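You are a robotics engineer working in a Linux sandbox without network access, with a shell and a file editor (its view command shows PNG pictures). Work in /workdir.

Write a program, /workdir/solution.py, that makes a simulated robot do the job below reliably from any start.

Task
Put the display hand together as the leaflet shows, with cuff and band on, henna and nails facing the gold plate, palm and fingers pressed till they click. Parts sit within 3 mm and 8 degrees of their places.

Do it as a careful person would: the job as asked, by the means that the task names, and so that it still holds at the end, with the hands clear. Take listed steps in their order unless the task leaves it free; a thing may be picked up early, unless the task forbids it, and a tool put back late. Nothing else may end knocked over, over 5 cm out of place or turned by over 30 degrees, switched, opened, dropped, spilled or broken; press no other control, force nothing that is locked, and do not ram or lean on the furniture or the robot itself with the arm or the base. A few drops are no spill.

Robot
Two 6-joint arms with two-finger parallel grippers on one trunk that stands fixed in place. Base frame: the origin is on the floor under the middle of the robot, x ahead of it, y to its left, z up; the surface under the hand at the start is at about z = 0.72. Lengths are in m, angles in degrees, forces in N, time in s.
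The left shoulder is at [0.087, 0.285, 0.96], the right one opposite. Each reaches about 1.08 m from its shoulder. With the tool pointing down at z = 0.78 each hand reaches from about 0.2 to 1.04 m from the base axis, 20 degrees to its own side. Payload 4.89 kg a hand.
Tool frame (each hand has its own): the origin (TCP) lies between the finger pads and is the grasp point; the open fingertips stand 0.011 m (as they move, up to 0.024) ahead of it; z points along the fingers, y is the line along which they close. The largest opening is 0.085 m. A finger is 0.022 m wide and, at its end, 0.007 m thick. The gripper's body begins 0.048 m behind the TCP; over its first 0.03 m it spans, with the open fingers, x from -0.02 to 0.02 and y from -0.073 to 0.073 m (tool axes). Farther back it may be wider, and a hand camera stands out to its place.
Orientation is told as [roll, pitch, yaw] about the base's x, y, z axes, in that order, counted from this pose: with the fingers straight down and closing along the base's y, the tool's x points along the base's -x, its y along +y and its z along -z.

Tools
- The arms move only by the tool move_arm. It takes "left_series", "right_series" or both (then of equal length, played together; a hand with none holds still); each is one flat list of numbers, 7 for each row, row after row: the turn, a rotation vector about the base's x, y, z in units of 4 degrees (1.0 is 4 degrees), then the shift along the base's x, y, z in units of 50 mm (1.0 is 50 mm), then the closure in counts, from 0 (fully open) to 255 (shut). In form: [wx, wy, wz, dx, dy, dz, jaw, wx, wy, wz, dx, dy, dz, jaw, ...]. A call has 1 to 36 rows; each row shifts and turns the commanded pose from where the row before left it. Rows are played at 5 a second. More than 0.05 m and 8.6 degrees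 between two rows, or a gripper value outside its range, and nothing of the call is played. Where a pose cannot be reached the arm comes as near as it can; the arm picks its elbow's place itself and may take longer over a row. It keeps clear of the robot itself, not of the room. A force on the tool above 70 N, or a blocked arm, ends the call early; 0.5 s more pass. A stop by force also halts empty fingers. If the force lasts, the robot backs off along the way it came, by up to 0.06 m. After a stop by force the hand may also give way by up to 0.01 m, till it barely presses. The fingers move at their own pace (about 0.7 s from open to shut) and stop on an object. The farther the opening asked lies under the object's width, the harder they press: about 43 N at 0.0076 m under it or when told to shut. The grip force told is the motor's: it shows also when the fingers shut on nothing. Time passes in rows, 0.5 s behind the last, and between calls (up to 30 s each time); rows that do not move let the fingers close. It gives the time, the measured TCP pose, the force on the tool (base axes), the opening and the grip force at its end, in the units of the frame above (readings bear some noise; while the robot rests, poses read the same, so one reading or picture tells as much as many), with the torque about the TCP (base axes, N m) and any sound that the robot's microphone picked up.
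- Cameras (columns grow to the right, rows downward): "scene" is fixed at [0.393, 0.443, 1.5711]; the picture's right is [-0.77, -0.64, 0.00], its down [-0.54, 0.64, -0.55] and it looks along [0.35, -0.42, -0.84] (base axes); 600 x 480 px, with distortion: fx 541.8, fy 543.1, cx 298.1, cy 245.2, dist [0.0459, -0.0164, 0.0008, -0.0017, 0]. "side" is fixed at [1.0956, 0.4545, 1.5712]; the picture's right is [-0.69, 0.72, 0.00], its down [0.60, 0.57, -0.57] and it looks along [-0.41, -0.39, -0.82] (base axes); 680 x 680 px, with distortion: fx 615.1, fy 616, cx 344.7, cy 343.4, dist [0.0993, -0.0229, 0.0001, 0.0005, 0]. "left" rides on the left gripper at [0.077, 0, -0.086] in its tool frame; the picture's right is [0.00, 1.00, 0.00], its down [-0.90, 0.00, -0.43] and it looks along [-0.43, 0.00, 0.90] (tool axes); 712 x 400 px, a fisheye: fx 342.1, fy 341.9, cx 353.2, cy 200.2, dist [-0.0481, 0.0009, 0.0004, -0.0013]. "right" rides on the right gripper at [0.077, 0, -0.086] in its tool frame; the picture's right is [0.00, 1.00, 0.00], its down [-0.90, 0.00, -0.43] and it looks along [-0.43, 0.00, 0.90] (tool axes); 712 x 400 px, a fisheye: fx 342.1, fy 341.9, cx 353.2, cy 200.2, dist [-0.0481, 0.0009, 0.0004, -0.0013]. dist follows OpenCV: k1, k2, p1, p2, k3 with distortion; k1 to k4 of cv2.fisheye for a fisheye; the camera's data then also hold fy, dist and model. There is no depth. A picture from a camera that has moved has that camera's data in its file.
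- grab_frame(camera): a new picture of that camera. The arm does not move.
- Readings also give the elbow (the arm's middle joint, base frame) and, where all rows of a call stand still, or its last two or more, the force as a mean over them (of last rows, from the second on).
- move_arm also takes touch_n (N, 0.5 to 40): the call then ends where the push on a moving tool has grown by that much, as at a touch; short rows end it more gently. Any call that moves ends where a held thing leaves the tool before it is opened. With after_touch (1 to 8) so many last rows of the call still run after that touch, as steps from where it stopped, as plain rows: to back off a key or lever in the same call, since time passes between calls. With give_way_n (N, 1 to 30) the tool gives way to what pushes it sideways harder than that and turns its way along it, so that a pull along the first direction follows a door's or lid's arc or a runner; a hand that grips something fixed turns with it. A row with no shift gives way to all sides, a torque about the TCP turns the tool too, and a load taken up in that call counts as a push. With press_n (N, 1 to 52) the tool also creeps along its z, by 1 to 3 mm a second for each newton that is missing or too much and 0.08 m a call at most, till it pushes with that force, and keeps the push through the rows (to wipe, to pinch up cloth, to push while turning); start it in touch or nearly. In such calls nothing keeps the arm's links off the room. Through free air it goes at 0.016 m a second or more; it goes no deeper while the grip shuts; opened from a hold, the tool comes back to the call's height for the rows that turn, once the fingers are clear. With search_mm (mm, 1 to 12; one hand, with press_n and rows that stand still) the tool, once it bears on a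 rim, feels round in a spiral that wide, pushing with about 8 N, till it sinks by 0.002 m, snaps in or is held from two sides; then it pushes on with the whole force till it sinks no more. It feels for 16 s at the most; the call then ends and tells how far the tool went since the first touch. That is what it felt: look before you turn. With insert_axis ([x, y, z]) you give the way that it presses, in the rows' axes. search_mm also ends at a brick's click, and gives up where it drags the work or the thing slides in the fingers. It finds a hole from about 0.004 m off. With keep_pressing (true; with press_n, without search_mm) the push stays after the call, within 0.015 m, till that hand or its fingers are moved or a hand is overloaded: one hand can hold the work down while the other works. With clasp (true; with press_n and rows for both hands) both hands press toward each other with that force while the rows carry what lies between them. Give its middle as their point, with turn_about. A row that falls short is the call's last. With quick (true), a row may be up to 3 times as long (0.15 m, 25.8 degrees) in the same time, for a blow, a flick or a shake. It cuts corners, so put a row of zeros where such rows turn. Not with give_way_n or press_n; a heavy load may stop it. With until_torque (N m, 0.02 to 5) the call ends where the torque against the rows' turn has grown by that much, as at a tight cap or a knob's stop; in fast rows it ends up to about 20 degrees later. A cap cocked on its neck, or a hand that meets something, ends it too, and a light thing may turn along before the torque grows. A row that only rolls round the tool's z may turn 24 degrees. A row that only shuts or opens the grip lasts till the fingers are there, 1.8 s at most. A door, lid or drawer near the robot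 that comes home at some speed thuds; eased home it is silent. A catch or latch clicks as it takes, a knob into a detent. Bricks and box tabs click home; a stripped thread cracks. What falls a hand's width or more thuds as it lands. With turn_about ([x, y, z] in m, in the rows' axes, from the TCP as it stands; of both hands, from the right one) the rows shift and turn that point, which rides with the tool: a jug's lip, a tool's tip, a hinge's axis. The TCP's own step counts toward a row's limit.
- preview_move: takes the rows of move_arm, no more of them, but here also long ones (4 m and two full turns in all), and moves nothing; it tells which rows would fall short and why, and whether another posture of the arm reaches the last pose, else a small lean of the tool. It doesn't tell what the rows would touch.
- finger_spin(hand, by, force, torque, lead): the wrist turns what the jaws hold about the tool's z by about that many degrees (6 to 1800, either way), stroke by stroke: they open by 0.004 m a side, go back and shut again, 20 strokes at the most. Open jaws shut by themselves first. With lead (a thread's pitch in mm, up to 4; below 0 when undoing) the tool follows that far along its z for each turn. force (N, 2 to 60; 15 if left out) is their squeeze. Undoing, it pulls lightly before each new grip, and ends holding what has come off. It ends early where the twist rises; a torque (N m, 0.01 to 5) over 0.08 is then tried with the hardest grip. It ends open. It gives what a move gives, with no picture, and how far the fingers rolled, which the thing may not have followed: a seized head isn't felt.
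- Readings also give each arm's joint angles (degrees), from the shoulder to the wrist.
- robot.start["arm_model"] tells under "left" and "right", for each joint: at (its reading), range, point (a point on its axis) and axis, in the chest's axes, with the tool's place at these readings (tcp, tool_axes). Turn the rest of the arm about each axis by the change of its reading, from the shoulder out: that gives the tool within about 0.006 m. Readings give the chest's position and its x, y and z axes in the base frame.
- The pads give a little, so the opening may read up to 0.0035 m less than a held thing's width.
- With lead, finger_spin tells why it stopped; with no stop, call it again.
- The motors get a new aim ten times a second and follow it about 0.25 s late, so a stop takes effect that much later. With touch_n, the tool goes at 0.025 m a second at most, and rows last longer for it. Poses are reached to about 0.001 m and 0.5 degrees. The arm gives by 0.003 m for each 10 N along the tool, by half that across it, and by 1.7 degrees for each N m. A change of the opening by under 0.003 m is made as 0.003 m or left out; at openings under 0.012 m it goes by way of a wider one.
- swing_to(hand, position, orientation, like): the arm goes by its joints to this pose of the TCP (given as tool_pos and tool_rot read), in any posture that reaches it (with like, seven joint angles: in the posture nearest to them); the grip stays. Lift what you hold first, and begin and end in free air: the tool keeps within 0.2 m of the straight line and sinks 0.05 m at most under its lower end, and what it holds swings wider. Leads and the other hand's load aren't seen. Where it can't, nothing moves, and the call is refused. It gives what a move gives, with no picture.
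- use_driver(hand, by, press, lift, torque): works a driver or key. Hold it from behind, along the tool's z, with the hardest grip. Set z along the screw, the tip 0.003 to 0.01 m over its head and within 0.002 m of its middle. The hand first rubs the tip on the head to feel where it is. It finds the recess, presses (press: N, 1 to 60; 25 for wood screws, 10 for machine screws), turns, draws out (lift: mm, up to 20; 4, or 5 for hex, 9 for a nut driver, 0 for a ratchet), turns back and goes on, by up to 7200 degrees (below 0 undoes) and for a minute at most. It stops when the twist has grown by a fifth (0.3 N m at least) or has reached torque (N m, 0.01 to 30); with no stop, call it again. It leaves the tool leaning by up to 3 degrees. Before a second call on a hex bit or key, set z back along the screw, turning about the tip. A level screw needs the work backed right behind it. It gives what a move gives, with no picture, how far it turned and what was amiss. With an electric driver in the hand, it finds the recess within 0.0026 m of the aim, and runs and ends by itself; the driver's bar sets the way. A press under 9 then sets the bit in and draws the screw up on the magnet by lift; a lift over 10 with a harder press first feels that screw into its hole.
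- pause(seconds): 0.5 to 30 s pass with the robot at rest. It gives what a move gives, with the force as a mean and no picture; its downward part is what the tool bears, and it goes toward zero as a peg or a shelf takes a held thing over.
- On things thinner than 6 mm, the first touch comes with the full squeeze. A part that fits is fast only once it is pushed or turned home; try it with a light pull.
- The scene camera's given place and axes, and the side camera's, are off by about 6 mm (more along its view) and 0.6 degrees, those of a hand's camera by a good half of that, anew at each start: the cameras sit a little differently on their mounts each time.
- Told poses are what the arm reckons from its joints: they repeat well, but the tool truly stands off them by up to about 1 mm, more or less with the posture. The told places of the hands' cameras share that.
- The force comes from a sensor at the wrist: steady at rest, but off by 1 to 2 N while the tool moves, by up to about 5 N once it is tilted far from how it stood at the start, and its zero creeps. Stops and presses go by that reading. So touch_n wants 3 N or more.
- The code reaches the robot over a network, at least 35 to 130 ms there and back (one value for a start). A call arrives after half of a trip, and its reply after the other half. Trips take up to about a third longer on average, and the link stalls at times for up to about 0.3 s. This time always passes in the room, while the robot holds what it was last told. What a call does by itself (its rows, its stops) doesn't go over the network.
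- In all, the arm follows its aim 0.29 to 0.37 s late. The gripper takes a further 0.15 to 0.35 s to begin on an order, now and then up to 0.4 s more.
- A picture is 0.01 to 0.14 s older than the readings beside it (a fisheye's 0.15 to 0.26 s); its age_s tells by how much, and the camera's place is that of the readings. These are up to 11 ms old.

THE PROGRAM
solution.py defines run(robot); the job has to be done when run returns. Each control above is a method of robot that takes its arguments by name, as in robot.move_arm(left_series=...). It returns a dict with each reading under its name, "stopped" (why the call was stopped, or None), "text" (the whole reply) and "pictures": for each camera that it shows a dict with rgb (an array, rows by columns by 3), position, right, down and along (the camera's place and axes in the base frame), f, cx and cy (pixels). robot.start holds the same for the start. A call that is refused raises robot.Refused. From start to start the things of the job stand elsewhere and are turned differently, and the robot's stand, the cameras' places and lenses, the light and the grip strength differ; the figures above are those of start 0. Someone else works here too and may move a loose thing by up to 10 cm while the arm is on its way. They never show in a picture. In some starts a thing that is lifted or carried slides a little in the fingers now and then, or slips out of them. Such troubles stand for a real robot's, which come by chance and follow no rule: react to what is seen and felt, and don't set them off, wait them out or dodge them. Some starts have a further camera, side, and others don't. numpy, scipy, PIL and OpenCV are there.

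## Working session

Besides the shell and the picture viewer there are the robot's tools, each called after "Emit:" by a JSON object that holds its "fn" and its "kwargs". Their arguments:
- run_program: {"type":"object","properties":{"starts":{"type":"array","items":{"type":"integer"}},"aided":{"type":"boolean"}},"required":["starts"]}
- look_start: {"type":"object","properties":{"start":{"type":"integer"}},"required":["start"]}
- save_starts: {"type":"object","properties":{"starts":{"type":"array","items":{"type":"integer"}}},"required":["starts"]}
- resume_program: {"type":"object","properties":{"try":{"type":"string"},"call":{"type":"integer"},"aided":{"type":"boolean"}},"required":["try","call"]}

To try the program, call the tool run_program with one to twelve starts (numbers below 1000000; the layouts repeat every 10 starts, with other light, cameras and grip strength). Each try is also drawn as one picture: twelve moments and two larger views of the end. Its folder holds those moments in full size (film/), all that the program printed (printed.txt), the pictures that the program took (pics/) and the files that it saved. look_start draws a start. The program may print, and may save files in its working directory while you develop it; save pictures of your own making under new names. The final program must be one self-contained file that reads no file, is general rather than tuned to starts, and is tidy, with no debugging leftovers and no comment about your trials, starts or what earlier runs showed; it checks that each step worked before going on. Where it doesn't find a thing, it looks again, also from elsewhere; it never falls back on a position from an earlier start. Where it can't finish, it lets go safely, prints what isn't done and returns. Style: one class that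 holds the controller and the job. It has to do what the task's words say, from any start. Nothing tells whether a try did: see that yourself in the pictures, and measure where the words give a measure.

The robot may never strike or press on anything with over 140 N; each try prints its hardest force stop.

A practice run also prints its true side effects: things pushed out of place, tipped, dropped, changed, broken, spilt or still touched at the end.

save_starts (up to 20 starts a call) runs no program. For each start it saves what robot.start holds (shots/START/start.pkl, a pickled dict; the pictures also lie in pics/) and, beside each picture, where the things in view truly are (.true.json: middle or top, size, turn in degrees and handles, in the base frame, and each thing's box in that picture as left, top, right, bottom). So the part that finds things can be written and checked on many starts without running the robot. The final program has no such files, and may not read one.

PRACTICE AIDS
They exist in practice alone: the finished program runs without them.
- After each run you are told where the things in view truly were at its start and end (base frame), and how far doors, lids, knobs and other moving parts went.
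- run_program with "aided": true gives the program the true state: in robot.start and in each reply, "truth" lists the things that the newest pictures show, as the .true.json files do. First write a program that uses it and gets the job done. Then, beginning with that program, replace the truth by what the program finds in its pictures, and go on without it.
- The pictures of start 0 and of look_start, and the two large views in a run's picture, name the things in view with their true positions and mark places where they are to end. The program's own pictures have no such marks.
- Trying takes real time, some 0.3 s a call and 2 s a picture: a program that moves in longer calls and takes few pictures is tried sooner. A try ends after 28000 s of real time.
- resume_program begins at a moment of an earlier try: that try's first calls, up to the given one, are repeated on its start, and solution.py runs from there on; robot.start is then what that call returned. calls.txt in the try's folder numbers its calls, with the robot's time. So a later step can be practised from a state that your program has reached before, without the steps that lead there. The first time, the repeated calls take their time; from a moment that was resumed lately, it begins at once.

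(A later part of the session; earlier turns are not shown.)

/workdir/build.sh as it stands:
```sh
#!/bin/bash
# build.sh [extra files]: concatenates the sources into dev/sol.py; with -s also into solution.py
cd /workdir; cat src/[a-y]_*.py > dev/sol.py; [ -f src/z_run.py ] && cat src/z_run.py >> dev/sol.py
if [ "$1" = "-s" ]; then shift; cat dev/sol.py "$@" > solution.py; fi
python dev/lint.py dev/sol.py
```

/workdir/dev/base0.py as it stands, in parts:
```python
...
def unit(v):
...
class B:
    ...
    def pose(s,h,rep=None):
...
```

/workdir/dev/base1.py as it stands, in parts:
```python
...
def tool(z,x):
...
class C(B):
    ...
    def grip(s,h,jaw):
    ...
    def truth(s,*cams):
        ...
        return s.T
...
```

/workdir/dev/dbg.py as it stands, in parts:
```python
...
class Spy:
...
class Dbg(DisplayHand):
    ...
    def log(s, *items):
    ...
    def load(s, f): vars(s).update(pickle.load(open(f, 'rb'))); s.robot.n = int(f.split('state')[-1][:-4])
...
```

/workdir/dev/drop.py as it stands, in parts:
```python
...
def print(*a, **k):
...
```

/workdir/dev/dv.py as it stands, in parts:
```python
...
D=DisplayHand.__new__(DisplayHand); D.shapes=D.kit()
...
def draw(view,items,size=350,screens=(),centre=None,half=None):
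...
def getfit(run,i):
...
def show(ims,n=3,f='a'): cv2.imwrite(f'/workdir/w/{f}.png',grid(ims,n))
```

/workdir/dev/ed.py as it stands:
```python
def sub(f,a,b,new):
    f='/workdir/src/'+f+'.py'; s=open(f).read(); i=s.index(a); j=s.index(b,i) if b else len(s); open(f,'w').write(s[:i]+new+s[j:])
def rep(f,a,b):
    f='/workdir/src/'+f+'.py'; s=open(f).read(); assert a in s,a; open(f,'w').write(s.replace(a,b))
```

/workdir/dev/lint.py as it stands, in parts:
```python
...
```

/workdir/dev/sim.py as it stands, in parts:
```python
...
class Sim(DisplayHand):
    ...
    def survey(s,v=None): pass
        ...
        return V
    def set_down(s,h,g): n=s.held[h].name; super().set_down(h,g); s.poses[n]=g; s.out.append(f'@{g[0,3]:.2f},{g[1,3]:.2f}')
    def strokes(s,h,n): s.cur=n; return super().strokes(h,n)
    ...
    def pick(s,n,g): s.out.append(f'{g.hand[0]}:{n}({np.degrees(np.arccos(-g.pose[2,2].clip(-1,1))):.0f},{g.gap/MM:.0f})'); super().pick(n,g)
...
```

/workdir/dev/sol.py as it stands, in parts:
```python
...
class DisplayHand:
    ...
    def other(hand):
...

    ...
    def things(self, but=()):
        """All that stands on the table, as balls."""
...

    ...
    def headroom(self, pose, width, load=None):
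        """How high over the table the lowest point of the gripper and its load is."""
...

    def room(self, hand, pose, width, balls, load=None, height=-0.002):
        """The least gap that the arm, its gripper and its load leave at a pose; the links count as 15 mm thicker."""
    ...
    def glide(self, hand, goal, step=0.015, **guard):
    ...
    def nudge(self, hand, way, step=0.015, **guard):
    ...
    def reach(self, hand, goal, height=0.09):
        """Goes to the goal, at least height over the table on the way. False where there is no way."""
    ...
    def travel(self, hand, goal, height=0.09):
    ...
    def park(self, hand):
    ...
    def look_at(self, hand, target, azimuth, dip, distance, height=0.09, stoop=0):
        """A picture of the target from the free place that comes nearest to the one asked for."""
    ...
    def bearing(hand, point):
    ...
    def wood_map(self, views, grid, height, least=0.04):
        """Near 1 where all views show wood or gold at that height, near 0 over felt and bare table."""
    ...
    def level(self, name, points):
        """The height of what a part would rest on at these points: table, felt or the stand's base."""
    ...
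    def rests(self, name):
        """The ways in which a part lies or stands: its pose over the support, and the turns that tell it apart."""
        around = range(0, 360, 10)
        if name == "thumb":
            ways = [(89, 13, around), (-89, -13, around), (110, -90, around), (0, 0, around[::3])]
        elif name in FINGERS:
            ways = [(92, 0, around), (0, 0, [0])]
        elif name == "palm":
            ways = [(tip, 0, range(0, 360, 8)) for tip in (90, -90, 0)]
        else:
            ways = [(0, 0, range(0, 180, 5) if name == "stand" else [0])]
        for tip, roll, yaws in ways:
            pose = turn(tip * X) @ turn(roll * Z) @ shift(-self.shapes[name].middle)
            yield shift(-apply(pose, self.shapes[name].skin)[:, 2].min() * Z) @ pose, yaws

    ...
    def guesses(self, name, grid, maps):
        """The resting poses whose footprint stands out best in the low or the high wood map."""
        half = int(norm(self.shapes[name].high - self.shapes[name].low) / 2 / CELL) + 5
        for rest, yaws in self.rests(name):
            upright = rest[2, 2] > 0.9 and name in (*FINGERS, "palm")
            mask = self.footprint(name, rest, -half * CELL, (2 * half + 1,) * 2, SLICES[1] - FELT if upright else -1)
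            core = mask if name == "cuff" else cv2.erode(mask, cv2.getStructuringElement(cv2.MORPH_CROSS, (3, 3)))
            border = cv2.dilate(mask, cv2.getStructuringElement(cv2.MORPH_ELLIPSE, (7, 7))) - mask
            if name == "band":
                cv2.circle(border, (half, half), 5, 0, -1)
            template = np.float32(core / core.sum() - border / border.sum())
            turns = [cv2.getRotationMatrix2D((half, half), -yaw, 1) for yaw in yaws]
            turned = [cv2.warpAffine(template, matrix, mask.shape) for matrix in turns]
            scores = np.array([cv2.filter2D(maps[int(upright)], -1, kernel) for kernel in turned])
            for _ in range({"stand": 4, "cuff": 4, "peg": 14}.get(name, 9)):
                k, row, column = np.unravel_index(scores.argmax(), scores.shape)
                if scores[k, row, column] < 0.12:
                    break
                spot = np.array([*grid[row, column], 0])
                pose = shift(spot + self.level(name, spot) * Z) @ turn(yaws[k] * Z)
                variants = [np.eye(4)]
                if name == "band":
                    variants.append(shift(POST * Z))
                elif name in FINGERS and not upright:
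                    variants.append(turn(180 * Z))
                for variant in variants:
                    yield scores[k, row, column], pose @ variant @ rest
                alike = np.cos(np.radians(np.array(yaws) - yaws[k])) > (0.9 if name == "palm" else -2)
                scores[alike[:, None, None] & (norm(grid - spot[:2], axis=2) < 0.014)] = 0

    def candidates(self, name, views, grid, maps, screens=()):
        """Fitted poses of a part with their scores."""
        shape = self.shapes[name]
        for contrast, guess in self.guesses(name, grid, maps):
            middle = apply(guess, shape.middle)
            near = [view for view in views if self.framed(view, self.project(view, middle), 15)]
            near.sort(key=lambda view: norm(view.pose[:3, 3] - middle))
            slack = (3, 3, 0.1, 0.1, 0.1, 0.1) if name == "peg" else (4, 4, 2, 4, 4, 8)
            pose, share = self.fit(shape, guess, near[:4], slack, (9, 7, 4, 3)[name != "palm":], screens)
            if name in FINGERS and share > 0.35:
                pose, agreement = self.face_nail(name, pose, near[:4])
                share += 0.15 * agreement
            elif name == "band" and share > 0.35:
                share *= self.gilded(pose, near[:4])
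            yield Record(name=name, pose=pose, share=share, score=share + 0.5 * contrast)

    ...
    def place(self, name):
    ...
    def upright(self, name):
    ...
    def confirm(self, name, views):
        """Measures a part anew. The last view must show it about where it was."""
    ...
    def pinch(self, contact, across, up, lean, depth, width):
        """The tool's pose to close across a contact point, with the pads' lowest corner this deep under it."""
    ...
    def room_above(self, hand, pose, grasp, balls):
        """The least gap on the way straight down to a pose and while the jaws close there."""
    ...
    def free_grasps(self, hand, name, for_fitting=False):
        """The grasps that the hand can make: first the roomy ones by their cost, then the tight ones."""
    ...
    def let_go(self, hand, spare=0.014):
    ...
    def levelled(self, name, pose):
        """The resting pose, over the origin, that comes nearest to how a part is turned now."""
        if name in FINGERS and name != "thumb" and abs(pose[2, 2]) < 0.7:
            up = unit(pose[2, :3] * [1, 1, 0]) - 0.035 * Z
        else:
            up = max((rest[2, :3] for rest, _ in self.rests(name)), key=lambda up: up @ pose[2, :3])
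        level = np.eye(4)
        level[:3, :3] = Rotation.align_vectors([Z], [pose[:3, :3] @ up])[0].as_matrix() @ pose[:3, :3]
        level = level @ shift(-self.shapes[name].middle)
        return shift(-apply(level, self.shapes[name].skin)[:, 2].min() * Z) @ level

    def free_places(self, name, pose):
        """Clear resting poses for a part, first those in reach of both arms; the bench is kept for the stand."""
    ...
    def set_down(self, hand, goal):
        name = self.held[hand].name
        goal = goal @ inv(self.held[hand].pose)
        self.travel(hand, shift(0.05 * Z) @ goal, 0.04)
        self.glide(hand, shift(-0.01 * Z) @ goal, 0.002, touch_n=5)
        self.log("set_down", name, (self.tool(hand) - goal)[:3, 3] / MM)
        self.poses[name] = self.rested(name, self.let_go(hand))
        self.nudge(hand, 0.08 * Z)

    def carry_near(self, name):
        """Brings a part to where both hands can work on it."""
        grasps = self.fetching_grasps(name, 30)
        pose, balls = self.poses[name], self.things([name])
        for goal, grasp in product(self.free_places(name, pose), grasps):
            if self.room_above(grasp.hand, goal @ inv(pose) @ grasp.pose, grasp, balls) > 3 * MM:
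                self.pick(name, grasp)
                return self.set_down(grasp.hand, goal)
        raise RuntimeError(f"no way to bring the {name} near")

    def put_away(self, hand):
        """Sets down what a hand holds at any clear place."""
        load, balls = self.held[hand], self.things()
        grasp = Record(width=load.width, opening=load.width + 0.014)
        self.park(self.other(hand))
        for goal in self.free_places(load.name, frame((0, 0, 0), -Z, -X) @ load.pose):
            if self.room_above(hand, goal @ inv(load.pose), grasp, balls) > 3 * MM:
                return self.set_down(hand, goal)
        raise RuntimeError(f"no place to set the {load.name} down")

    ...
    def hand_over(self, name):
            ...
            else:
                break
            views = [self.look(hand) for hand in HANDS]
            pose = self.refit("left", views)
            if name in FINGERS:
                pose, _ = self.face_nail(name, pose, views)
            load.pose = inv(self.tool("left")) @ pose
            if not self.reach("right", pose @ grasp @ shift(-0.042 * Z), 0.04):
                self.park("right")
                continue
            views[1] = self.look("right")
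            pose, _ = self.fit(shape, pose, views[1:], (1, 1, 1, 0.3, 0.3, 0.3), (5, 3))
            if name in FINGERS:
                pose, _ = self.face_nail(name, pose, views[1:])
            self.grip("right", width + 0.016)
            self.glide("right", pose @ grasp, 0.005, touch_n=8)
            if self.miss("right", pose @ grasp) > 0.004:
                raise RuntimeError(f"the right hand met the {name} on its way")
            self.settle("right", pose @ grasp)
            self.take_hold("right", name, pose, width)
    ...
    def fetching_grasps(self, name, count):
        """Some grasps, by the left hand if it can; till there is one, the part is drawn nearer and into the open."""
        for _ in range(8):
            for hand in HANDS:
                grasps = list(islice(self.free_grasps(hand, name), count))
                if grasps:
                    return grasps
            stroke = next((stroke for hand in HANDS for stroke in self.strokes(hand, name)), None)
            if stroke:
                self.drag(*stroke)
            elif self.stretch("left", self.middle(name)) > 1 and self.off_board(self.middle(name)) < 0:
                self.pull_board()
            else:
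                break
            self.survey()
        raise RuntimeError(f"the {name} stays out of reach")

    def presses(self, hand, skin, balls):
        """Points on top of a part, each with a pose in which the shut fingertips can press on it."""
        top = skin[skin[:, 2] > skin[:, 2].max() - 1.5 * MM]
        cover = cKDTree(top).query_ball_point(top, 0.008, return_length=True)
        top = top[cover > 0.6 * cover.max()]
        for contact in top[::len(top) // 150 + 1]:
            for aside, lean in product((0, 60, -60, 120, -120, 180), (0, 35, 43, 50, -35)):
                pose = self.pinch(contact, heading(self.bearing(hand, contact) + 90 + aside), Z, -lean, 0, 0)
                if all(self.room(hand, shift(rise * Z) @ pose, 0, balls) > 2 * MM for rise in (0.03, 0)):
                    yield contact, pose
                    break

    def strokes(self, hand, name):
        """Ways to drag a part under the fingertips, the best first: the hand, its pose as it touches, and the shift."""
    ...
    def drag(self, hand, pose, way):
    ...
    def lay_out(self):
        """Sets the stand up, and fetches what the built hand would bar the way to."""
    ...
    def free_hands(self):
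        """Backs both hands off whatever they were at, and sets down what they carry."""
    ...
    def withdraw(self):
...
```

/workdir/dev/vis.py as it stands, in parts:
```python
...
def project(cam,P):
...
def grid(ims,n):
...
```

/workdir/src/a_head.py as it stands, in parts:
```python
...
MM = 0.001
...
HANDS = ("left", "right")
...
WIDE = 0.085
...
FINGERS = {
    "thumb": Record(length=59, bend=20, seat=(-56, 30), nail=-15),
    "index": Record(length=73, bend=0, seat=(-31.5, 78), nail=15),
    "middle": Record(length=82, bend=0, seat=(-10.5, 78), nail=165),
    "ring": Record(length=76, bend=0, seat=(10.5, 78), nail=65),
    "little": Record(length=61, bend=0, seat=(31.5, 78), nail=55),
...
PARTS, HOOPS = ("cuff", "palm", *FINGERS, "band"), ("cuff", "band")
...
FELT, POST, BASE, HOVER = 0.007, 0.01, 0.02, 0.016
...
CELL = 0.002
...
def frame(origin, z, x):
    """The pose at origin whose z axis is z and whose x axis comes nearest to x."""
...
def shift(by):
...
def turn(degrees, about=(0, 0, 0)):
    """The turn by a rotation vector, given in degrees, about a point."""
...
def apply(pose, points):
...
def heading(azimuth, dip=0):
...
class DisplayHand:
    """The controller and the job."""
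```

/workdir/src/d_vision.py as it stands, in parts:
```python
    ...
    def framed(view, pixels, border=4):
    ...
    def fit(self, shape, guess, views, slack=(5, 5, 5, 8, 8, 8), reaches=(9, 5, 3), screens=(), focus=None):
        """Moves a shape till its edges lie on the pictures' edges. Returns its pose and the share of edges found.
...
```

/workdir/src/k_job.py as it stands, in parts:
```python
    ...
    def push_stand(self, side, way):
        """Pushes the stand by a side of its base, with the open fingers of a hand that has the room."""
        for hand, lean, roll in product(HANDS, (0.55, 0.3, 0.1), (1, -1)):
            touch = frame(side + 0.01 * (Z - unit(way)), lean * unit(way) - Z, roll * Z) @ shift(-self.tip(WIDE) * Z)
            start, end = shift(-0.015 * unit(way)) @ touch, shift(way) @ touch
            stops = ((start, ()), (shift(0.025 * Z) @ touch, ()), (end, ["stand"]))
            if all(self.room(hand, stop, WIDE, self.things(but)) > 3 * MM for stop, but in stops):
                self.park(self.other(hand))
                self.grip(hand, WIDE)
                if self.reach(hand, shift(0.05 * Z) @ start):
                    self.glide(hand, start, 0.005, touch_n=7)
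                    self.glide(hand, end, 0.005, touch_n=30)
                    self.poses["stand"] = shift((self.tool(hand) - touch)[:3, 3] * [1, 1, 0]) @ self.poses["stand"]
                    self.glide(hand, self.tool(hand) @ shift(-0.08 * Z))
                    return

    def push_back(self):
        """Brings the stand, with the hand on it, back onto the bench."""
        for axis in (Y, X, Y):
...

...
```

```bash
cd /workdir/dev; cat > h2.py <<'EOF'
from dv import *
ims=[]
for run,i in (('025_start55',13),('024_start44',185)):
    f=getfit(run,i); t=f.truth['band']; print({k:v for k,v in t.items() if k!='box'}); c=np.array(t['centre'])
    V=sorted([v for v in f.views if D.framed(v,D.project(v,c),15)],key=lambda v:norm(v.pose[:3,3]-c))[:4]
    ims+=[draw(v,[(D.shapes['band'],shift(c+[0,0,-1]))],250,centre=c,half=40) for v in V]
show(ims,4)
EOF
python h2.py
```

```text
{'name': 'wedding band', 'centre': [0.786, 0.089, 0.737], 'size': [0.022, 0.022, 0.008], 'yaw': 123.0, 'tilt': 90, 'foot_top_z': [0.723, 0.752]}
{'name': 'wedding band', 'centre': [0.549, 0.17, 0.73], 'size': [0.022, 0.022, 0.008], 'yaw': 15.0, 'tilt': 90, 'foot_top_z': [0.716, 0.745]}
```

View /workdir/w/a.png

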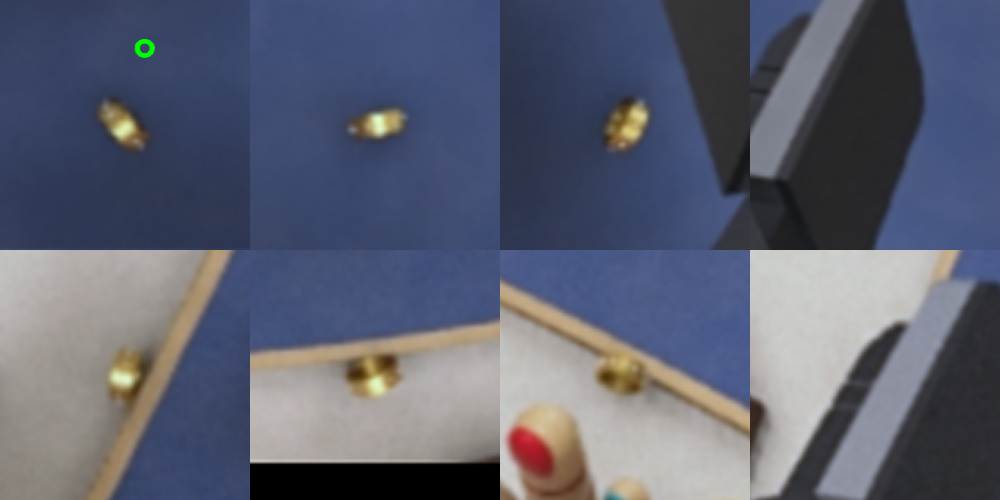

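View /workdir/runs/025_start62/film.png

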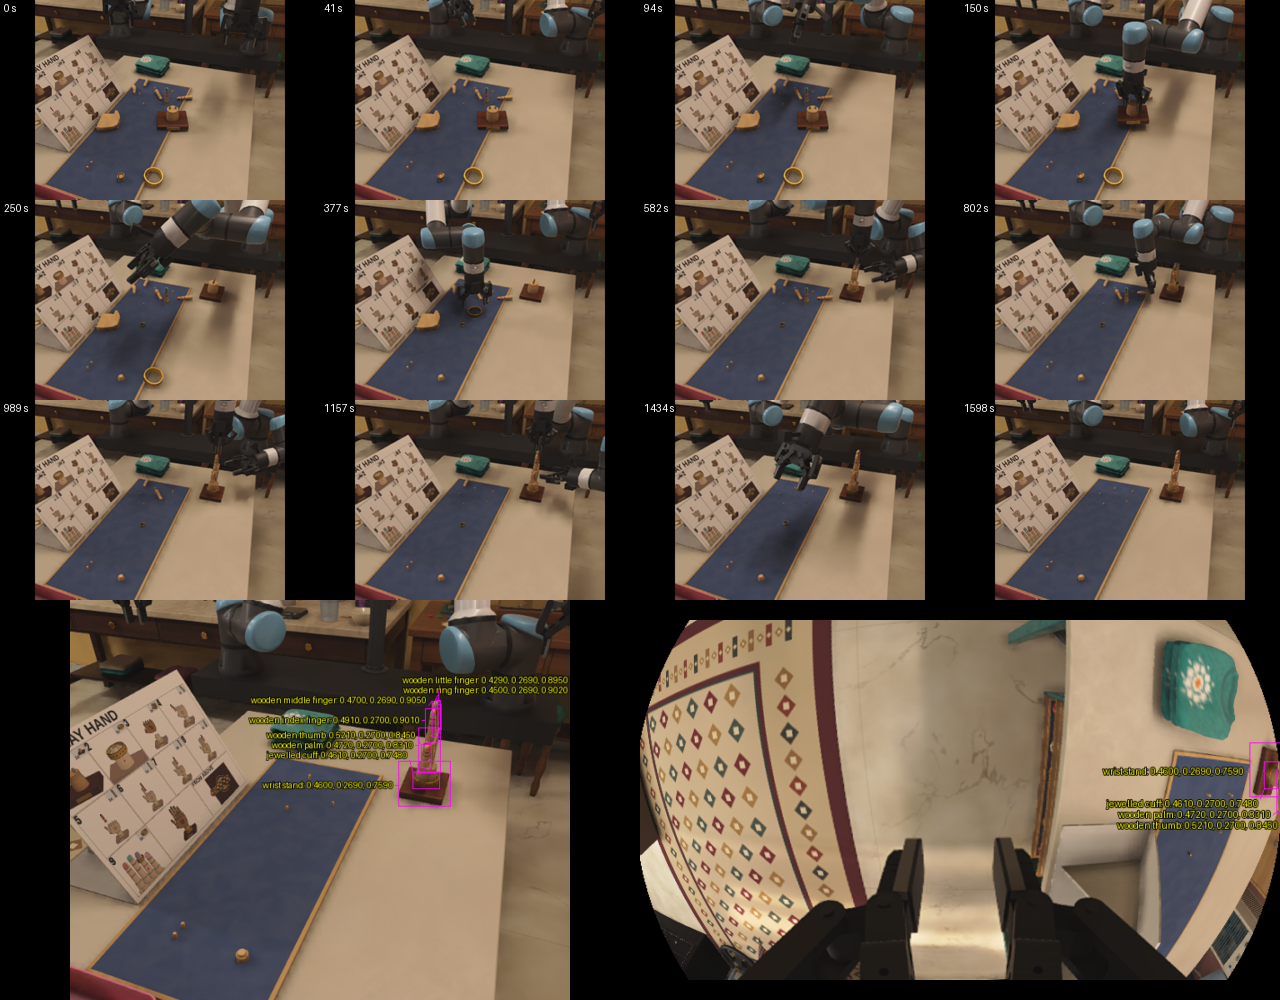

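```bash
cd /workdir; cp -r src w/src_025; cd dev; python - <<'EOF'
from ed import *
rep('h_find','''        else:
            ways = [(0, 0, range(0, 180, 5) if name == "stand" else [0])]
''','''        elif name in HOOPS:
            ways = [(0, 0, [0]), (90, 0, around[:18])]
        else:
            ways = [(0, 0, range(0, 180, 5) if name == "stand" else [0])]
''')
rep('h_find','''                if name == "band":
                    variants.append(shift(POST * Z))''','''                if name == "band" and rest[2, 2] > 0.9:
                    variants.append(shift(POST * Z))''')
rep('i_handle','''        if name in FINGERS and name != "thumb" and abs(pose[2, 2]) < 0.7:
            up = unit(pose[2, :3] * [1, 1, 0]) - 0.035 * Z
''','''        if name in HOOPS:
            up = Z
        elif name in FINGERS and name != "thumb" and abs(pose[2, 2]) < 0.7:
            up = unit(pose[2, :3] * [1, 1, 0]) - 0.035 * Z
''')
rep('i_handle','''            stroke = next((stroke for hand in HANDS for stroke in self.strokes(hand, name)), None)
            if stroke:
                self.drag(*stroke)
''','''            if name in HOOPS and not self.upright(name):
                self.topple(name)
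            elif stroke := next((stroke for hand in HANDS for stroke in self.strokes(hand, name)), None):
                self.drag(*stroke)
''')
rep('i_handle','''    def presses(self, hand, skin, balls):''','''    def stances(self, hand, point):
        """Poses of the tool with the lowest edge of its shut fingertips at a point."""
        for aside, lean in product((0, 60, -60, 120, -120, 180), (0, 35, 43, 50, -35)):
            yield self.pinch(point, heading(self.bearing(hand, point) + 90 + aside), Z, -lean, 0, 0)

    def push(self, hand, name, opening, start, end):
        """Comes down beside a thing and pushes it with the fingers. False where the hand has no room for that."""
        stops = ((start, ()), (shift(0.025 * Z) @ start, ()), (end, [name]))
        if any(self.room(hand, stop, opening, self.things(but)) < 3 * MM for stop, but in stops):
            return False
        self.park(self.other(hand))
        self.grip(hand, opening)
        if not self.reach(hand, shift(0.05 * Z) @ start):
            return False
        if self.glide(hand, start, 0.005, touch_n=7):
            self.glide(hand, end, 0.003, touch_n=30)
        return True

    def topple(self, name):
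        """Pushes over a hoop that stands on its edge, if it can toward the side with more room."""
        radius, middle, axis = self.shapes[name].high[0], self.middle(name), unit(self.place(name)[:3, 2] * [1, 1, 0])
        around = cKDTree(self.things([name])[:, :3])
        ways = sorted((radius * axis, -radius * axis), key=lambda way: -around.query(middle + 1.4 * way)[0])
        for way, hand in product(ways, HANDS):
            for pose in self.stances(hand, middle + 0.45 * radius * Z):
                if self.push(hand, name, 0, shift(-way - 0.015 * unit(way)) @ pose, shift(way) @ pose):
                    return self.nudge(hand, 0.04 * Z)
        raise RuntimeError(f"no room to push the {name} over")

    def presses(self, hand, skin, balls):''')
rep('i_handle','''            for aside, lean in product((0, 60, -60, 120, -120, 180), (0, 35, 43, 50, -35)):
                pose = self.pinch(contact, heading(self.bearing(hand, contact) + 90 + aside), Z, -lean, 0, 0)
                if all(''','''            for pose in self.stances(hand, contact):
                if all(''')
sub('k_job','''            start, end = shift(-0.015 * unit(way)) @ touch, shift(way) @ touch''','''    def push_back''','''            if self.push(hand, "stand", WIDE, shift(-0.015 * unit(way)) @ touch, shift(way) @ touch):
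                self.poses["stand"] = shift((self.tool(hand) - touch)[:3, 3] * [1, 1, 0]) @ self.poses["stand"]
                self.glide(hand, self.tool(hand) @ shift(-0.08 * Z))
                return

''')
EOF
cd ..; python --version; grep -n "def push_stand" -A10 src/k_job.py; cat dev/g5.py
```

```text
Python 3.13.15
191:    def push_stand(self, side, way):
192-        """Pushes the stand by a side of its base, with the open fingers of a hand that has the room."""
193-        for hand, lean, roll in product(HANDS, (0.55, 0.3, 0.1), (1, -1)):
194-            touch = frame(side + 0.01 * (Z - unit(way)), lean * unit(way) - Z, roll * Z) @ shift(-self.tip(WIDE) * Z)
195-            if self.push(hand, "stand", WIDE, shift(-0.015 * unit(way)) @ touch, shift(way) @ touch):
196-                self.poses["stand"] = shift((self.tool(hand) - touch)[:3, 3] * [1, 1, 0]) @ self.poses["stand"]
197-                self.glide(hand, self.tool(hand) @ shift(-0.08 * Z))
198-                return
199-
200-    def push_back(self):
201-        """Brings the stand, with the hand on it, back onto the bench."""
from g4 import *
orig=DisplayHand.candidates; C=[]
def cand(s,name,views,*a):
    for e in orig(s,name,views,*a):
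        e.ov=s.overlaps(name,e.pose); C.append(e); yield e
DisplayHand.candidates=cand
for a in sys.argv[1:]:
    s,i,*names=a.split(':'); C.clear(); d,f,txt=replay(glob.glob(f'/workdir/runs/02*_start{s}')[0].split('/')[-1],int(i)); out=[a]
    for n in names:
        c=np.array(f.truth[n]['centre']); L=sorted([e for e in C if e.name==n],key=lambda e:-e.score); mid=lambda e:apply(e.pose,D.shapes[n].middle)
        near=sorted(L,key=lambda e:(norm(mid(e)-c)>.008,-e.score))[:1]
        for e in L[:3]+near: out.append(f"  {n} {mid(e).round(3).tolist()} err{norm(mid(e)-c)/MM:.0f} tilt{np.degrees(np.arccos(e.pose[2,2].clip(-1,1))):.0f} sh{e.share:.2f} sc{e.score:.2f} {'OV'*int(e.ov)}")
    print('\n'.join(out),flush=True)
```

```bash
cd /workdir/dev; python - <<'EOF'
from ed import *
rep('i_handle','''        if self.glide(hand, start, 0.005, touch_n=7):
            self.glide(hand, end, 0.003, touch_n=30)
''','''        if not self.glide(hand, start, 0.005, touch_n=7):
            raise RuntimeError(f"something is in the way beside the {name}")
        self.glide(hand, end, 0.003, touch_n=30)
''')
rep('i_handle','shift(-way - 0.015 * unit(way)) @ pose, shift(way) @ pose)','shift(-way - 0.015 * unit(way)) @ pose, shift(0.6 * way) @ pose)')
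rep('k_job','''            if self.push(hand, "stand", WIDE, shift(-0.015 * unit(way)) @ touch, shift(way) @ touch):''','''            if (self.room(hand, shift(0.025 * Z) @ touch, WIDE, self.things()) > 3 * MM
                    and self.push(hand, "stand", WIDE, shift(-0.015 * unit(way)) @ touch, shift(way) @ touch)):''')
EOF
cd ..; ./build.sh; cd dev; export OMP_NUM_THREADS=1 OPENBLAS_NUM_THREADS=1; echo 55:13:band:cuff 55:14:band 55:15:band 55:16:band 44:185:band 43:232:band 40:17:band:cuff 41:20:band:cuff | tr ' ' '\n' | xargs -P2 -n2 python g5.py
```

```text
55:13:band:cuff
  band [0.787, 0.089, 0.738] err1 tilt89 sh0.62 sc1.04 
  band [1.039, 0.091, 0.736] err253 tilt95 sh0.48 sc0.94 OV
  band [1.135, -0.109, 0.73] err401 tilt88 sh0.29 sc0.49 
  band [0.787, 0.089, 0.738] err1 tilt89 sh0.62 sc1.04 
  cuff [0.909, 0.064, 0.735] err1 tilt1 sh0.79 sc1.14 
  cuff [0.627, -0.084, 0.759] err319 tilt83 sh0.37 sc0.72 
  cuff [0.641, -0.049, 0.757] err290 tilt90 sh0.35 sc0.72 
  cuff [0.909, 0.064, 0.735] err1 tilt1 sh0.79 sc1.14 
55:15:band
  band [0.787, 0.089, 0.738] err1 tilt89 sh0.62 sc1.06 
  band [1.038, 0.09, 0.736] err252 tilt84 sh0.35 sc0.81 OV
  band [1.171, 0.037, 0.732] err388 tilt83 sh0.33 sc0.54 
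  band [0.787, 0.089, 0.738] err1 tilt89 sh0.62 sc1.06 
55:14:band
  band [0.787, 0.089, 0.738] err1 tilt90 sh0.60 sc1.04 
  band [1.038, 0.094, 0.737] err252 tilt89 sh0.47 sc0.93 OV
  band [1.135, -0.11, 0.729] err402 tilt88 sh0.30 sc0.49 
  band [0.787, 0.089, 0.738] err1 tilt90 sh0.60 sc1.04 
55:16:band
  band [0.786, 0.089, 0.738] err1 tilt89 sh0.65 sc1.08 
  band [1.039, 0.093, 0.735] err253 tilt90 sh0.38 sc0.84 OV
  band [0.451, 0.163, 0.731] err343 tilt84 sh0.60 sc0.83 
  band [0.786, 0.089, 0.738] err1 tilt89 sh0.65 sc1.08 
44:185:band
  band [1.039, 0.091, 0.737] err496 tilt100 sh0.54 sc1.01 OV
  band [0.55, 0.167, 0.731] err3 tilt95 sh0.45 sc0.77 
  band [0.55, 0.165, 0.726] err6 tilt3 sh0.28 sc0.47 
  band [0.55, 0.167, 0.731] err3 tilt95 sh0.45 sc0.77 
43:232:band
  band [1.038, 0.092, 0.736] err551 tilt96 sh0.49 sc0.95 OV
  band [0.506, 0.23, 0.744] err1 tilt2 sh0.54 sc0.92 
  band [0.504, 0.23, 0.754] err10 tilt1 sh0.53 sc0.91 
  band [0.506, 0.23, 0.744] err1 tilt2 sh0.54 sc0.92 
40:17:band:cuff
  band [0.621, 0.029, 0.731] err1 tilt1 sh0.86 sc0.98 
  band [0.621, 0.028, 0.74] err9 tilt1 sh0.83 sc0.95 
  band [0.811, -0.113, 0.737] err236 tilt74 sh0.63 sc0.78 
  band [0.621, 0.029, 0.731] err1 tilt1 sh0.86 sc0.98 
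  cuff [0.919, 0.099, 0.734] err1 tilt1 sh0.80 sc1.08 
  cuff [0.685, -0.042, 0.755] err273 tilt81 sh0.43 sc0.79 
  cuff [0.704, 0.002, 0.759] err235 tilt87 sh0.36 sc0.72 
  cuff [0.919, 0.099, 0.734] err1 tilt1 sh0.80 sc1.08 
41:20:band:cuff
  band [0.579, 0.029, 0.731] err1 tilt3 sh0.74 sc1.00 
  band [0.579, 0.029, 0.733] err2 tilt3 sh0.73 sc0.99 
  band [1.038, 0.092, 0.737] err463 tilt99 sh0.44 sc0.89 OV
  band [0.579, 0.029, 0.731] err1 tilt3 sh0.74 sc1.00 
  cuff [0.49, 0.112, 0.76] err160 tilt95 sh0.37 sc0.72 
  cuff [0.498, 0.1, 0.759] err173 tilt95 sh0.33 sc0.65 
  cuff [0.526, -0.053, 0.757] err328 tilt86 sh0.27 sc0.61 
  cuff [0.49, 0.112, 0.76] err160 tilt95 sh0.37 sc0.72 
```

```bash
cd /workdir/dev; python - <<'EOF'
from ed import *
rep('h_find','''            yield Record(name=name, pose=pose, share=share, score=share + 0.5 * contrast)''','''            odds = 0.7 if name in HOOPS and guess[2, 2] < 0.9 else 1
            yield Record(name=name, pose=pose, share=share, score=odds * (share + 0.5 * contrast))''')
rep('h_find','''        """Fitted poses of a part with their scores."""''','''        """Fitted poses of a part with their scores; a hoop is less likely to stand on its edge than to lie."""''')
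rep('i_handle','''        radius, middle, axis = self.shapes[name].high[0], self.middle(name), unit(self.place(name)[:3, 2] * [1, 1, 0])
''','''        self.park("right")
        self.confirm(name, [self.look_at("left", self.middle(name), self.bearing("left", self.middle(name)), 65, 0.2)])
        radius, middle, axis = self.shapes[name].high[0], self.middle(name), unit(self.place(name)[:3, 2] * [1, 1, 0])
''')
EOF
cat res.sh; ls ../runs/025_start54/state*; ls ../runs/025_start55/state*; grep -n "" ../runs/025_start55/calls.txt | sed -n '125,134p' | cut -c1-150; python - <<'EOF'
from dv import *
print(getfit('024_start41',20).truth['cuff'])
EOF
grep -B8 -A6 "no clear way" ../runs/025_start56/log.txt | cut -c1-140
```

```text
#!/bin/bash
# res.sh RUN CALL "python statements": builds solution.py for resume_program
cd /workdir; cp runs/$1/state$2.pkl /workdir/w/state$2.pkl
printf 'def run(robot):\n    d=Dbg(Spy(robot)); d.load("/workdir/w/state%s.pkl")\n    %s\n' $2 "$3" > /tmp/x.py
./build.sh -s dev/dbg.py /tmp/x.py
../runs/025_start54/state1.pkl
../runs/025_start54/state1001.pkl
../runs/025_start54/state116.pkl
../runs/025_start54/state196.pkl
../runs/025_start54/state426.pkl
../runs/025_start54/state555.pkl
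../runs/025_start54/state64.pkl
../runs/025_start54/state649.pkl
../runs/025_start54/state718.pkl
../runs/025_start54/state834.pkl
../runs/025_start54/state950.pkl
../runs/025_start55/state1.pkl
../runs/025_start55/state357.pkl
../runs/025_start55/state63.pkl
125:125 247.6 s move_arm
126:126 249.7 s move_arm
127:127 251.8 s move_arm
128:128 252.0 s preview_move
129:129 257.9 s move_arm
130:130 259.9 s pause
131:131 263.4 s move_arm
132:132 263.5 s preview_move
133:133 270.5 s move_arm
134:134 273.0 s move_arm
{'name': 'jewelled cuff', 'centre': [0.46, 0.269, 0.748], 'size': [0.061, 0.061, 0.016], 'yaw': -70.0, 'tilt': 0, 'foot_top_z': [0.74, 0.756]}
62 f2 found thumb err[0.4 0.7 1.9] yaw -30.1/-30 tilt 89.3/90 0.7184 1.144
62 f2 found middle err[-0.1 -0.   0.2] yaw 98.0/100 tilt 0.2/0 0.6251 0.9497
62 f2 found band err[0.1 0.1 0.1] yaw 0.0/180 tilt 1.2/0 0.6306 0.9018
63 f2 STATE
63 f2 STEP lay_out 130.6 174
69 f3 confirm index err[-0.4  0.1  0.8] yaw 169.5/163 tilt 92.3/92 0.7862
73 f5 confirm index err[-0.4  0.1  1.1] yaw 89.6/163 tilt 92.9/92 0.7726
79 f5 hold index 0.0176 [0.  0.1 0.3]
80 f5 TROUBLE no clear way for the left arm
85 f5 set_down index [0.86 1.08 1.  ]
123 f6 stand stand err[ 0.1  0.  -0.2] yaw 15.2/15 tilt 0.0/0 0.6891
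123 f6 found palm err[ 1.7 -0.  -0.5] yaw 1.9/2 tilt 89.6/90 0.707 1.059
123 f6 found cuff err[ 0.4  1.2 -0.4] yaw 0.0/-30 tilt 10.8/13 0.7489 0.9635
123 f6 found little err[-0.2  0.5 -0.6] yaw 87.9/61 tilt 88.6/93 0.9033 1.35
123 f6 found ring err[0.1 0.5 1.6] yaw 35.7/41 tilt 92.7/92 0.927 1.342
```

```bash
cd /workdir/dev; python - <<'EOF'
from ed import *
rep('i_handle','''        name = self.held[hand].name
        goal = goal @ inv(self.held[hand].pose)
        self.travel(''','''        name = self.held[hand].name
        self.travel(''')
rep('i_handle','''        for goal, grasp in product(self.free_places(name, pose), grasps):
            if self.room_above(grasp.hand, goal @ inv(pose) @ grasp.pose, grasp, balls) > 3 * MM:
''','''        for place, grasp in product(self.free_places(name, pose), grasps):
            goal = place @ inv(pose) @ grasp.pose
            if self.room_above(grasp.hand, goal, grasp, balls) > 3 * MM:
''')
rep('i_handle','''        for goal in self.free_places(load.name, frame((0, 0, 0), -Z, -X) @ load.pose):
            if self.room_above(hand, goal @ inv(load.pose), grasp, balls) > 3 * MM:
''','''        for place in self.free_places(load.name, frame((0, 0, 0), -Z, -X) @ load.pose):
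            goal = place @ inv(load.pose)
            if self.room_above(hand, goal, grasp, balls) > 3 * MM:
''')
s=open('sim.py').read()
s=s.replace("def set_down(s,h,g): n=s.held[h].name; super().set_down(h,g); s.poses[n]=g;","def set_down(s,h,g): n=s.held[h].name; P=g@s.held[h].pose; super().set_down(h,g); s.poses[n]=g=P;")
open('sim.py','w').write(s)
EOF
cat > edge.py <<'EOF'
class Edge(Dbg):
    def stand_up(s, name, spot, yaw):
        """Practice only: sets a hoop on its edge."""
        pose = s.poses[name]; balls = s.things([name]); r = s.shapes[name].high[0]
        for g in s.free_grasps('left', name):
            if -g.pose[2, 2] > 0.72: continue
            for sign, dy in product((1, -1), (0, 180)):
                P = turn(sign * 90 * g.pose[:3, 1]) @ pose
                P = turn((yaw + dy - np.degrees(np.arctan2(P[1, 2], P[0, 2]))) * Z) @ P
                at = np.array([*spot, 0.]); P = shift(at + (s.level(name, at) + r) * Z - apply(P, s.shapes[name].middle)) @ P
                goal = P @ inv(pose) @ g.pose
                if goal[2, 2] > 0: continue
                goal = shift(max(0, s.level(name, at) - s.table + .0005 - s.headroom(goal, g.width)) * Z) @ goal
                if s.room_above('left', goal, g, balls) > MM:
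                    s.pick(name, g); s.travel('left', shift(.05 * Z) @ goal, .04); s.glide('left', goal, .002, touch_n=5)
                    s.let_go('left'); s.nudge('left', .08 * Z); return True
        s.log('NOPLACE', name, spot)
    def report(s, name):
        t = s.robot.truth[name]; print(name, 'true', t['centre'], t['tilt'], 'found', (s.middle(name).round(3).tolist(), round(np.degrees(np.arccos(min(1, s.poses[name][2, 2]))))) if name in s.poses else None)
    def topple(s, name): s.report(name); super().topple(name); print('toppled', s.reading['time'])
def run(robot):
    d = Edge(Spy(robot)); d.load('/workdir/w/state63.pkl'); d.robot.n = 129
    d.free_hands(); d.withdraw(); d.survey(); d.lay_out()
    for name, spot, yaw in (('cuff', (.72, .08), 30), ('band', (.93, .05), -20), ('cuff', (.68, .26), -40), ('band', (.62, .27), 10)):
        try:
            if name not in d.poses: d.survey()
            if d.stand_up(name, spot, yaw): d.survey(); d.report(name); d.carry_near(name)
        except (RuntimeError, KeyError) as e: print('ERR', e); d.free_hands()
EOF
cd ..; cp runs/025_start55/state63.pkl w/; ./build.sh -s dev/dbg.py dev/edge.py
```

```text
(no output)
```

Emit:
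{"fn": "resume_program", "kwargs": {"try": "025_start55", "call": 129, "aided": true}}

```text
start 55: the program ran to its end; ended at 553 s after 138 calls; force stops 0; side effects: none; picture: runs/026_start55/film.png
truly, at the start (base frame, m): wrist stand middle [0.707, 0.143, 0.766], turned -97.0 degrees; jewelled cuff middle [0.908, 0.064, 0.735], turned 7.0 degrees; wedding band middle [1.04, 0.09, 0.741], turned 180.0 degrees; wooden palm middle [1.073, -0.097, 0.739], turned -163.0 degrees; wooden thumb middle [0.457, -0.067, 0.735], turned -45.0 degrees; wooden index finger middle [0.559, 0.174, 0.732], turned 81.0 degrees; wooden middle finger middle [0.61, 0.09, 0.768], turned 100.0 degrees; wooden ring finger middle [0.634, -0.084, 0.735], turned 101.0 degrees; wooden little finger middle [0.643, -0.047, 0.735], turned 93.0 degrees; display hand leaflet middle [0.755, -0.242, 0.853], turned 180.0 degrees; teal pile middle [0.321, -0.088, 0.77], turned 0.0 degrees; folded baby t-shirt middle [0.323, -0.081, 0.75], turned 1.0 degrees
truly, at the end (base frame, m): wrist stand middle [0.46, 0.269, 0.759], turned 180.0 degrees; jewelled cuff middle [0.721, 0.078, 0.757], turned 120.0 degrees; wedding band middle [0.786, 0.089, 0.737], turned 123.0 degrees; wooden palm middle [1.073, -0.097, 0.739], turned -163.0 degrees; wooden thumb middle [0.457, -0.067, 0.735], turned -45.0 degrees; wooden index finger middle [0.341, 0.109, 0.728], turned -179.0 degrees; wooden middle finger middle [0.61, 0.09, 0.768], turned 100.0 degrees; wooden ring finger middle [0.634, -0.084, 0.735], turned 101.0 degrees; wooden little finger middle [0.643, -0.047, 0.735], turned 93.0 degrees; blue felt board middle [0.79, 0.02, 0.731], turned 180.0 degrees
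cuff true [0.721, 0.078, 0.757] 90 found None
ERR the cuff is not to be seen
ERR 'cuff'
```

```bash
cd /workdir; grep -v "found \(palm\|little\|ring\|index\|middle\|thumb\)" runs/026_start55/log.txt | cut -c1-140; cp runs/025_start55/state63.pkl runs/026_start55/; cd dev; sed -i "s#glob.glob(f'/workdir/runs/02\*_start{s}')\[0\]#glob.glob(f'/workdir/runs/'+(s if '_' in s else f'02[2-5]*_start{s}'))[0]#" g4.py g5.py; python g5.py 026_start55:6:cuff
```

```text
166 f3 stand stand err[ 248.7 -124.7    7.3] yaw -91.4/180 tilt 0.1/0 0.02477
166 f3 found stand err[0.5 0.4 0.9] yaw -0.2/180 tilt 0.2/0 0.8658 1.128
166 f3 found cuff err[ 0.6 -0.5 -0.4] yaw 0.0/7 tilt 1.3/0 0.7808 1.142
166 f3 found band err[ 0.4 -0.3  0.5] yaw 123.0/123 tilt 89.9/90 0.707 0.8035
171 f4 confirm stand err[ 0.3  0.4 -0.4] yaw 179.8/180 tilt 0.4/0 0.6669
177 f5 confirm cuff err[ 0.8 -0.8 -1. ] yaw 0.0/7 tilt 0.3/0 0.8475
181 f7 confirm cuff err[ 0.3 -0.6 -0.3] yaw 0.0/7 tilt 0.2/0 0.7718
187 f7 hold cuff 0.0601 [-0.1 -0.4  0.3]
227 f8 stand stand err[ 0.6  0.2 -0.2] yaw 179.8/180 tilt 0.0/0 0.8499
227 f8 found band err[ 0.5 -0.5  0.5] yaw 122.7/123 tilt 89.8/90 0.7148 0.8095
229 f8 NOPLACE band (0.93, 0.05)
263 f9 stand stand err[ 0.7  0.1 -0.2] yaw 179.8/180 tilt 0.0/0 0.8502
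263 f9 found band err[ 0.5 -0.   1. ] yaw 123.0/123 tilt 89.6/90 0.7305 0.81
265 f9 NOPLACE band (0.62, 0.27)Traceback (most recent call last):
  File "/workdir/dev/g5.py", line 8, in <module>
    s,i,*names=a.split(':'); C.clear(); d,f,txt=replay(glob.glob(f'/workdir/runs/'+(s if '_' in s else f'02[2-5]*_start{s}'))[0].split('/')[-1],int(i)); out=[a]
                                                ~~~~~~^^^^^^^^^^^^^^^^^^^^^^^^^^^^^^^^^^^^^^^^^^^^^^^^^^^^^^^^^^^^^^^^^^^^^^^^^^^^^^^^^^^^^^^^^^^^^^^^^
  File "/workdir/dev/g4.py", line 5, in replay
    f=getfit(run,i); L=[l.split() for l in open(f'/workdir/runs/{run}/log.txt')]; call=[int(l[0]) for l in L if l[1]==f'f{i}'][0]
                                                                                       ~~~~~~~~~~~~~~~~~~~~~~~~~~~~~~~~~~~~~~~^^^
IndexError: list index out of range
```

```bash
cd /workdir/dev; export OMP_NUM_THREADS=1 OPENBLAS_NUM_THREADS=1; echo 026_start55:8:cuff 026_start55:9:cuff | xargs -P2 -n1 python g5.py; cat > h3.py <<'EOF'
from dv import *
f=getfit('026_start55',8); d=DisplayHand.__new__(DisplayHand); vars(d).update(pickle.load(open('/workdir/w/state63.pkl','rb'))); d.shapes=D.shapes
c=np.array(f.truth['cuff']['centre']); g=d.grid(c[:2]-.08,c[:2]+.08,CELL); ims=[]
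for h in (.013,.035,.05,.062):
    m=d.wood_map(f.views,g,h); ims.append(cv2.cvtColor(cv2.resize((m[::-1]*255).astype(np.uint8),(250,250),interpolation=0),8))
V=sorted([v for v in f.views if D.framed(v,D.project(v,c),15)],key=lambda v:norm(v.pose[:3,3]-c))[:4]
P=shift(c)@turn(120*Z)@turn(90*X)@shift(-D.shapes['cuff'].middle); P,sh=d.fit(D.shapes['cuff'],P,V); print(sh)
ims+=[draw(v,[(D.shapes['cuff'],P)],250) for v in V]; show(ims,4)
EOF
python h3.py
```

```text
026_start55:8:cuff
  cuff [0.627, -0.084, 0.758] err187 tilt82 sh0.37 sc0.51 
  cuff [0.641, -0.048, 0.757] err149 tilt89 sh0.32 sc0.48 
  cuff [0.345, 0.098, 0.75] err376 tilt103 sh0.27 sc0.41 
  cuff [0.627, -0.084, 0.758] err187 tilt82 sh0.37 sc0.51 
026_start55:9:cuff
  cuff [0.627, -0.084, 0.757] err187 tilt82 sh0.38 sc0.51 
  cuff [0.641, -0.048, 0.759] err149 tilt90 sh0.35 sc0.51 
  cuff [0.345, 0.098, 0.75] err377 tilt104 sh0.28 sc0.41 
  cuff [0.627, -0.084, 0.757] err187 tilt82 sh0.38 sc0.51 
0.6459006016332559
```

View /workdir/w/a.png

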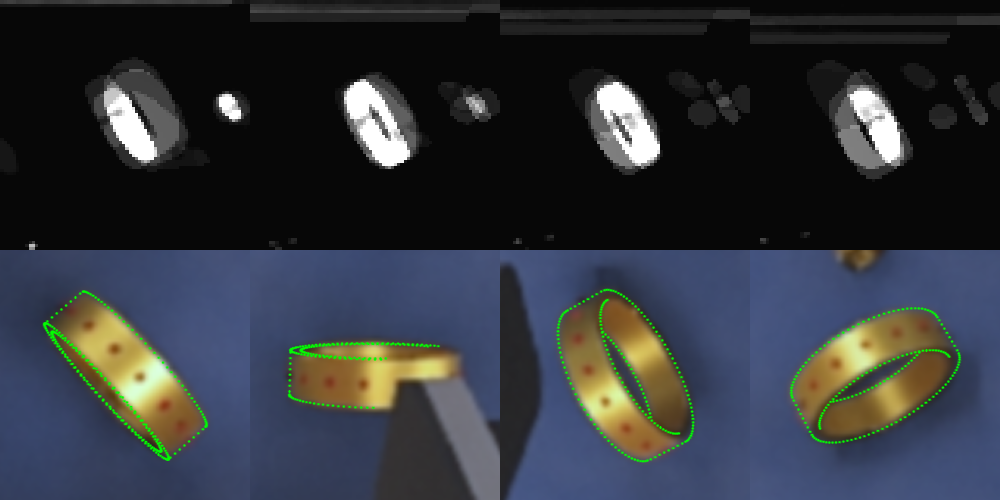

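```bash
cd /workdir/dev; python - <<'EOF'
from ed import *
rep('h_find','{"stand": 4, "cuff": 4, "peg": 14}','{"stand": 4, "peg": 14}')
s=open('edge.py').read()
s=s[:s.index('def run(robot)')]+'''def run(robot):
    d = Edge(Spy(robot)); d.load('/workdir/w/state63.pkl'); d.robot.n = 129
    d.free_hands(); d.withdraw(); d.survey(); d.carry_near('band')
    for name, spot, yaw in (('cuff', (.72, .08), 30), ('band', (.96, .05), -20), ('cuff', (.68, .26), -40), ('band', (.62, .27), 10)):
        try:
            if name not in d.poses: d.survey()
            if d.stand_up(name, spot, yaw): d.survey(); d.report(name); d.carry_near(name)
        except (RuntimeError, KeyError) as e: print('ERR', e); d.free_hands()
'''
open('edge.py','w').write(s)
EOF
cd ..; ./build.sh -s dev/dbg.py dev/edge.py; cd dev; export OMP_NUM_THREADS=1 OPENBLAS_NUM_THREADS=1; echo 026_start55:8:cuff 026_start55:9:cuff | xargs -P2 -n1 python g5.py
```

```text
026_start55:8:cuff
  cuff [0.722, 0.078, 0.758] err1 tilt90 sh0.64 sc0.65 
  cuff [0.627, -0.084, 0.758] err187 tilt82 sh0.37 sc0.51 
  cuff [0.641, -0.048, 0.757] err149 tilt89 sh0.32 sc0.48 
  cuff [0.722, 0.078, 0.758] err1 tilt90 sh0.64 sc0.65 
026_start55:9:cuff
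  cuff [0.722, 0.078, 0.758] err1 tilt90 sh0.64 sc0.64 
  cuff [0.627, -0.084, 0.757] err187 tilt82 sh0.38 sc0.51 
  cuff [0.641, -0.048, 0.759] err149 tilt90 sh0.35 sc0.51 
  cuff [0.722, 0.078, 0.758] err1 tilt90 sh0.64 sc0.64 
```

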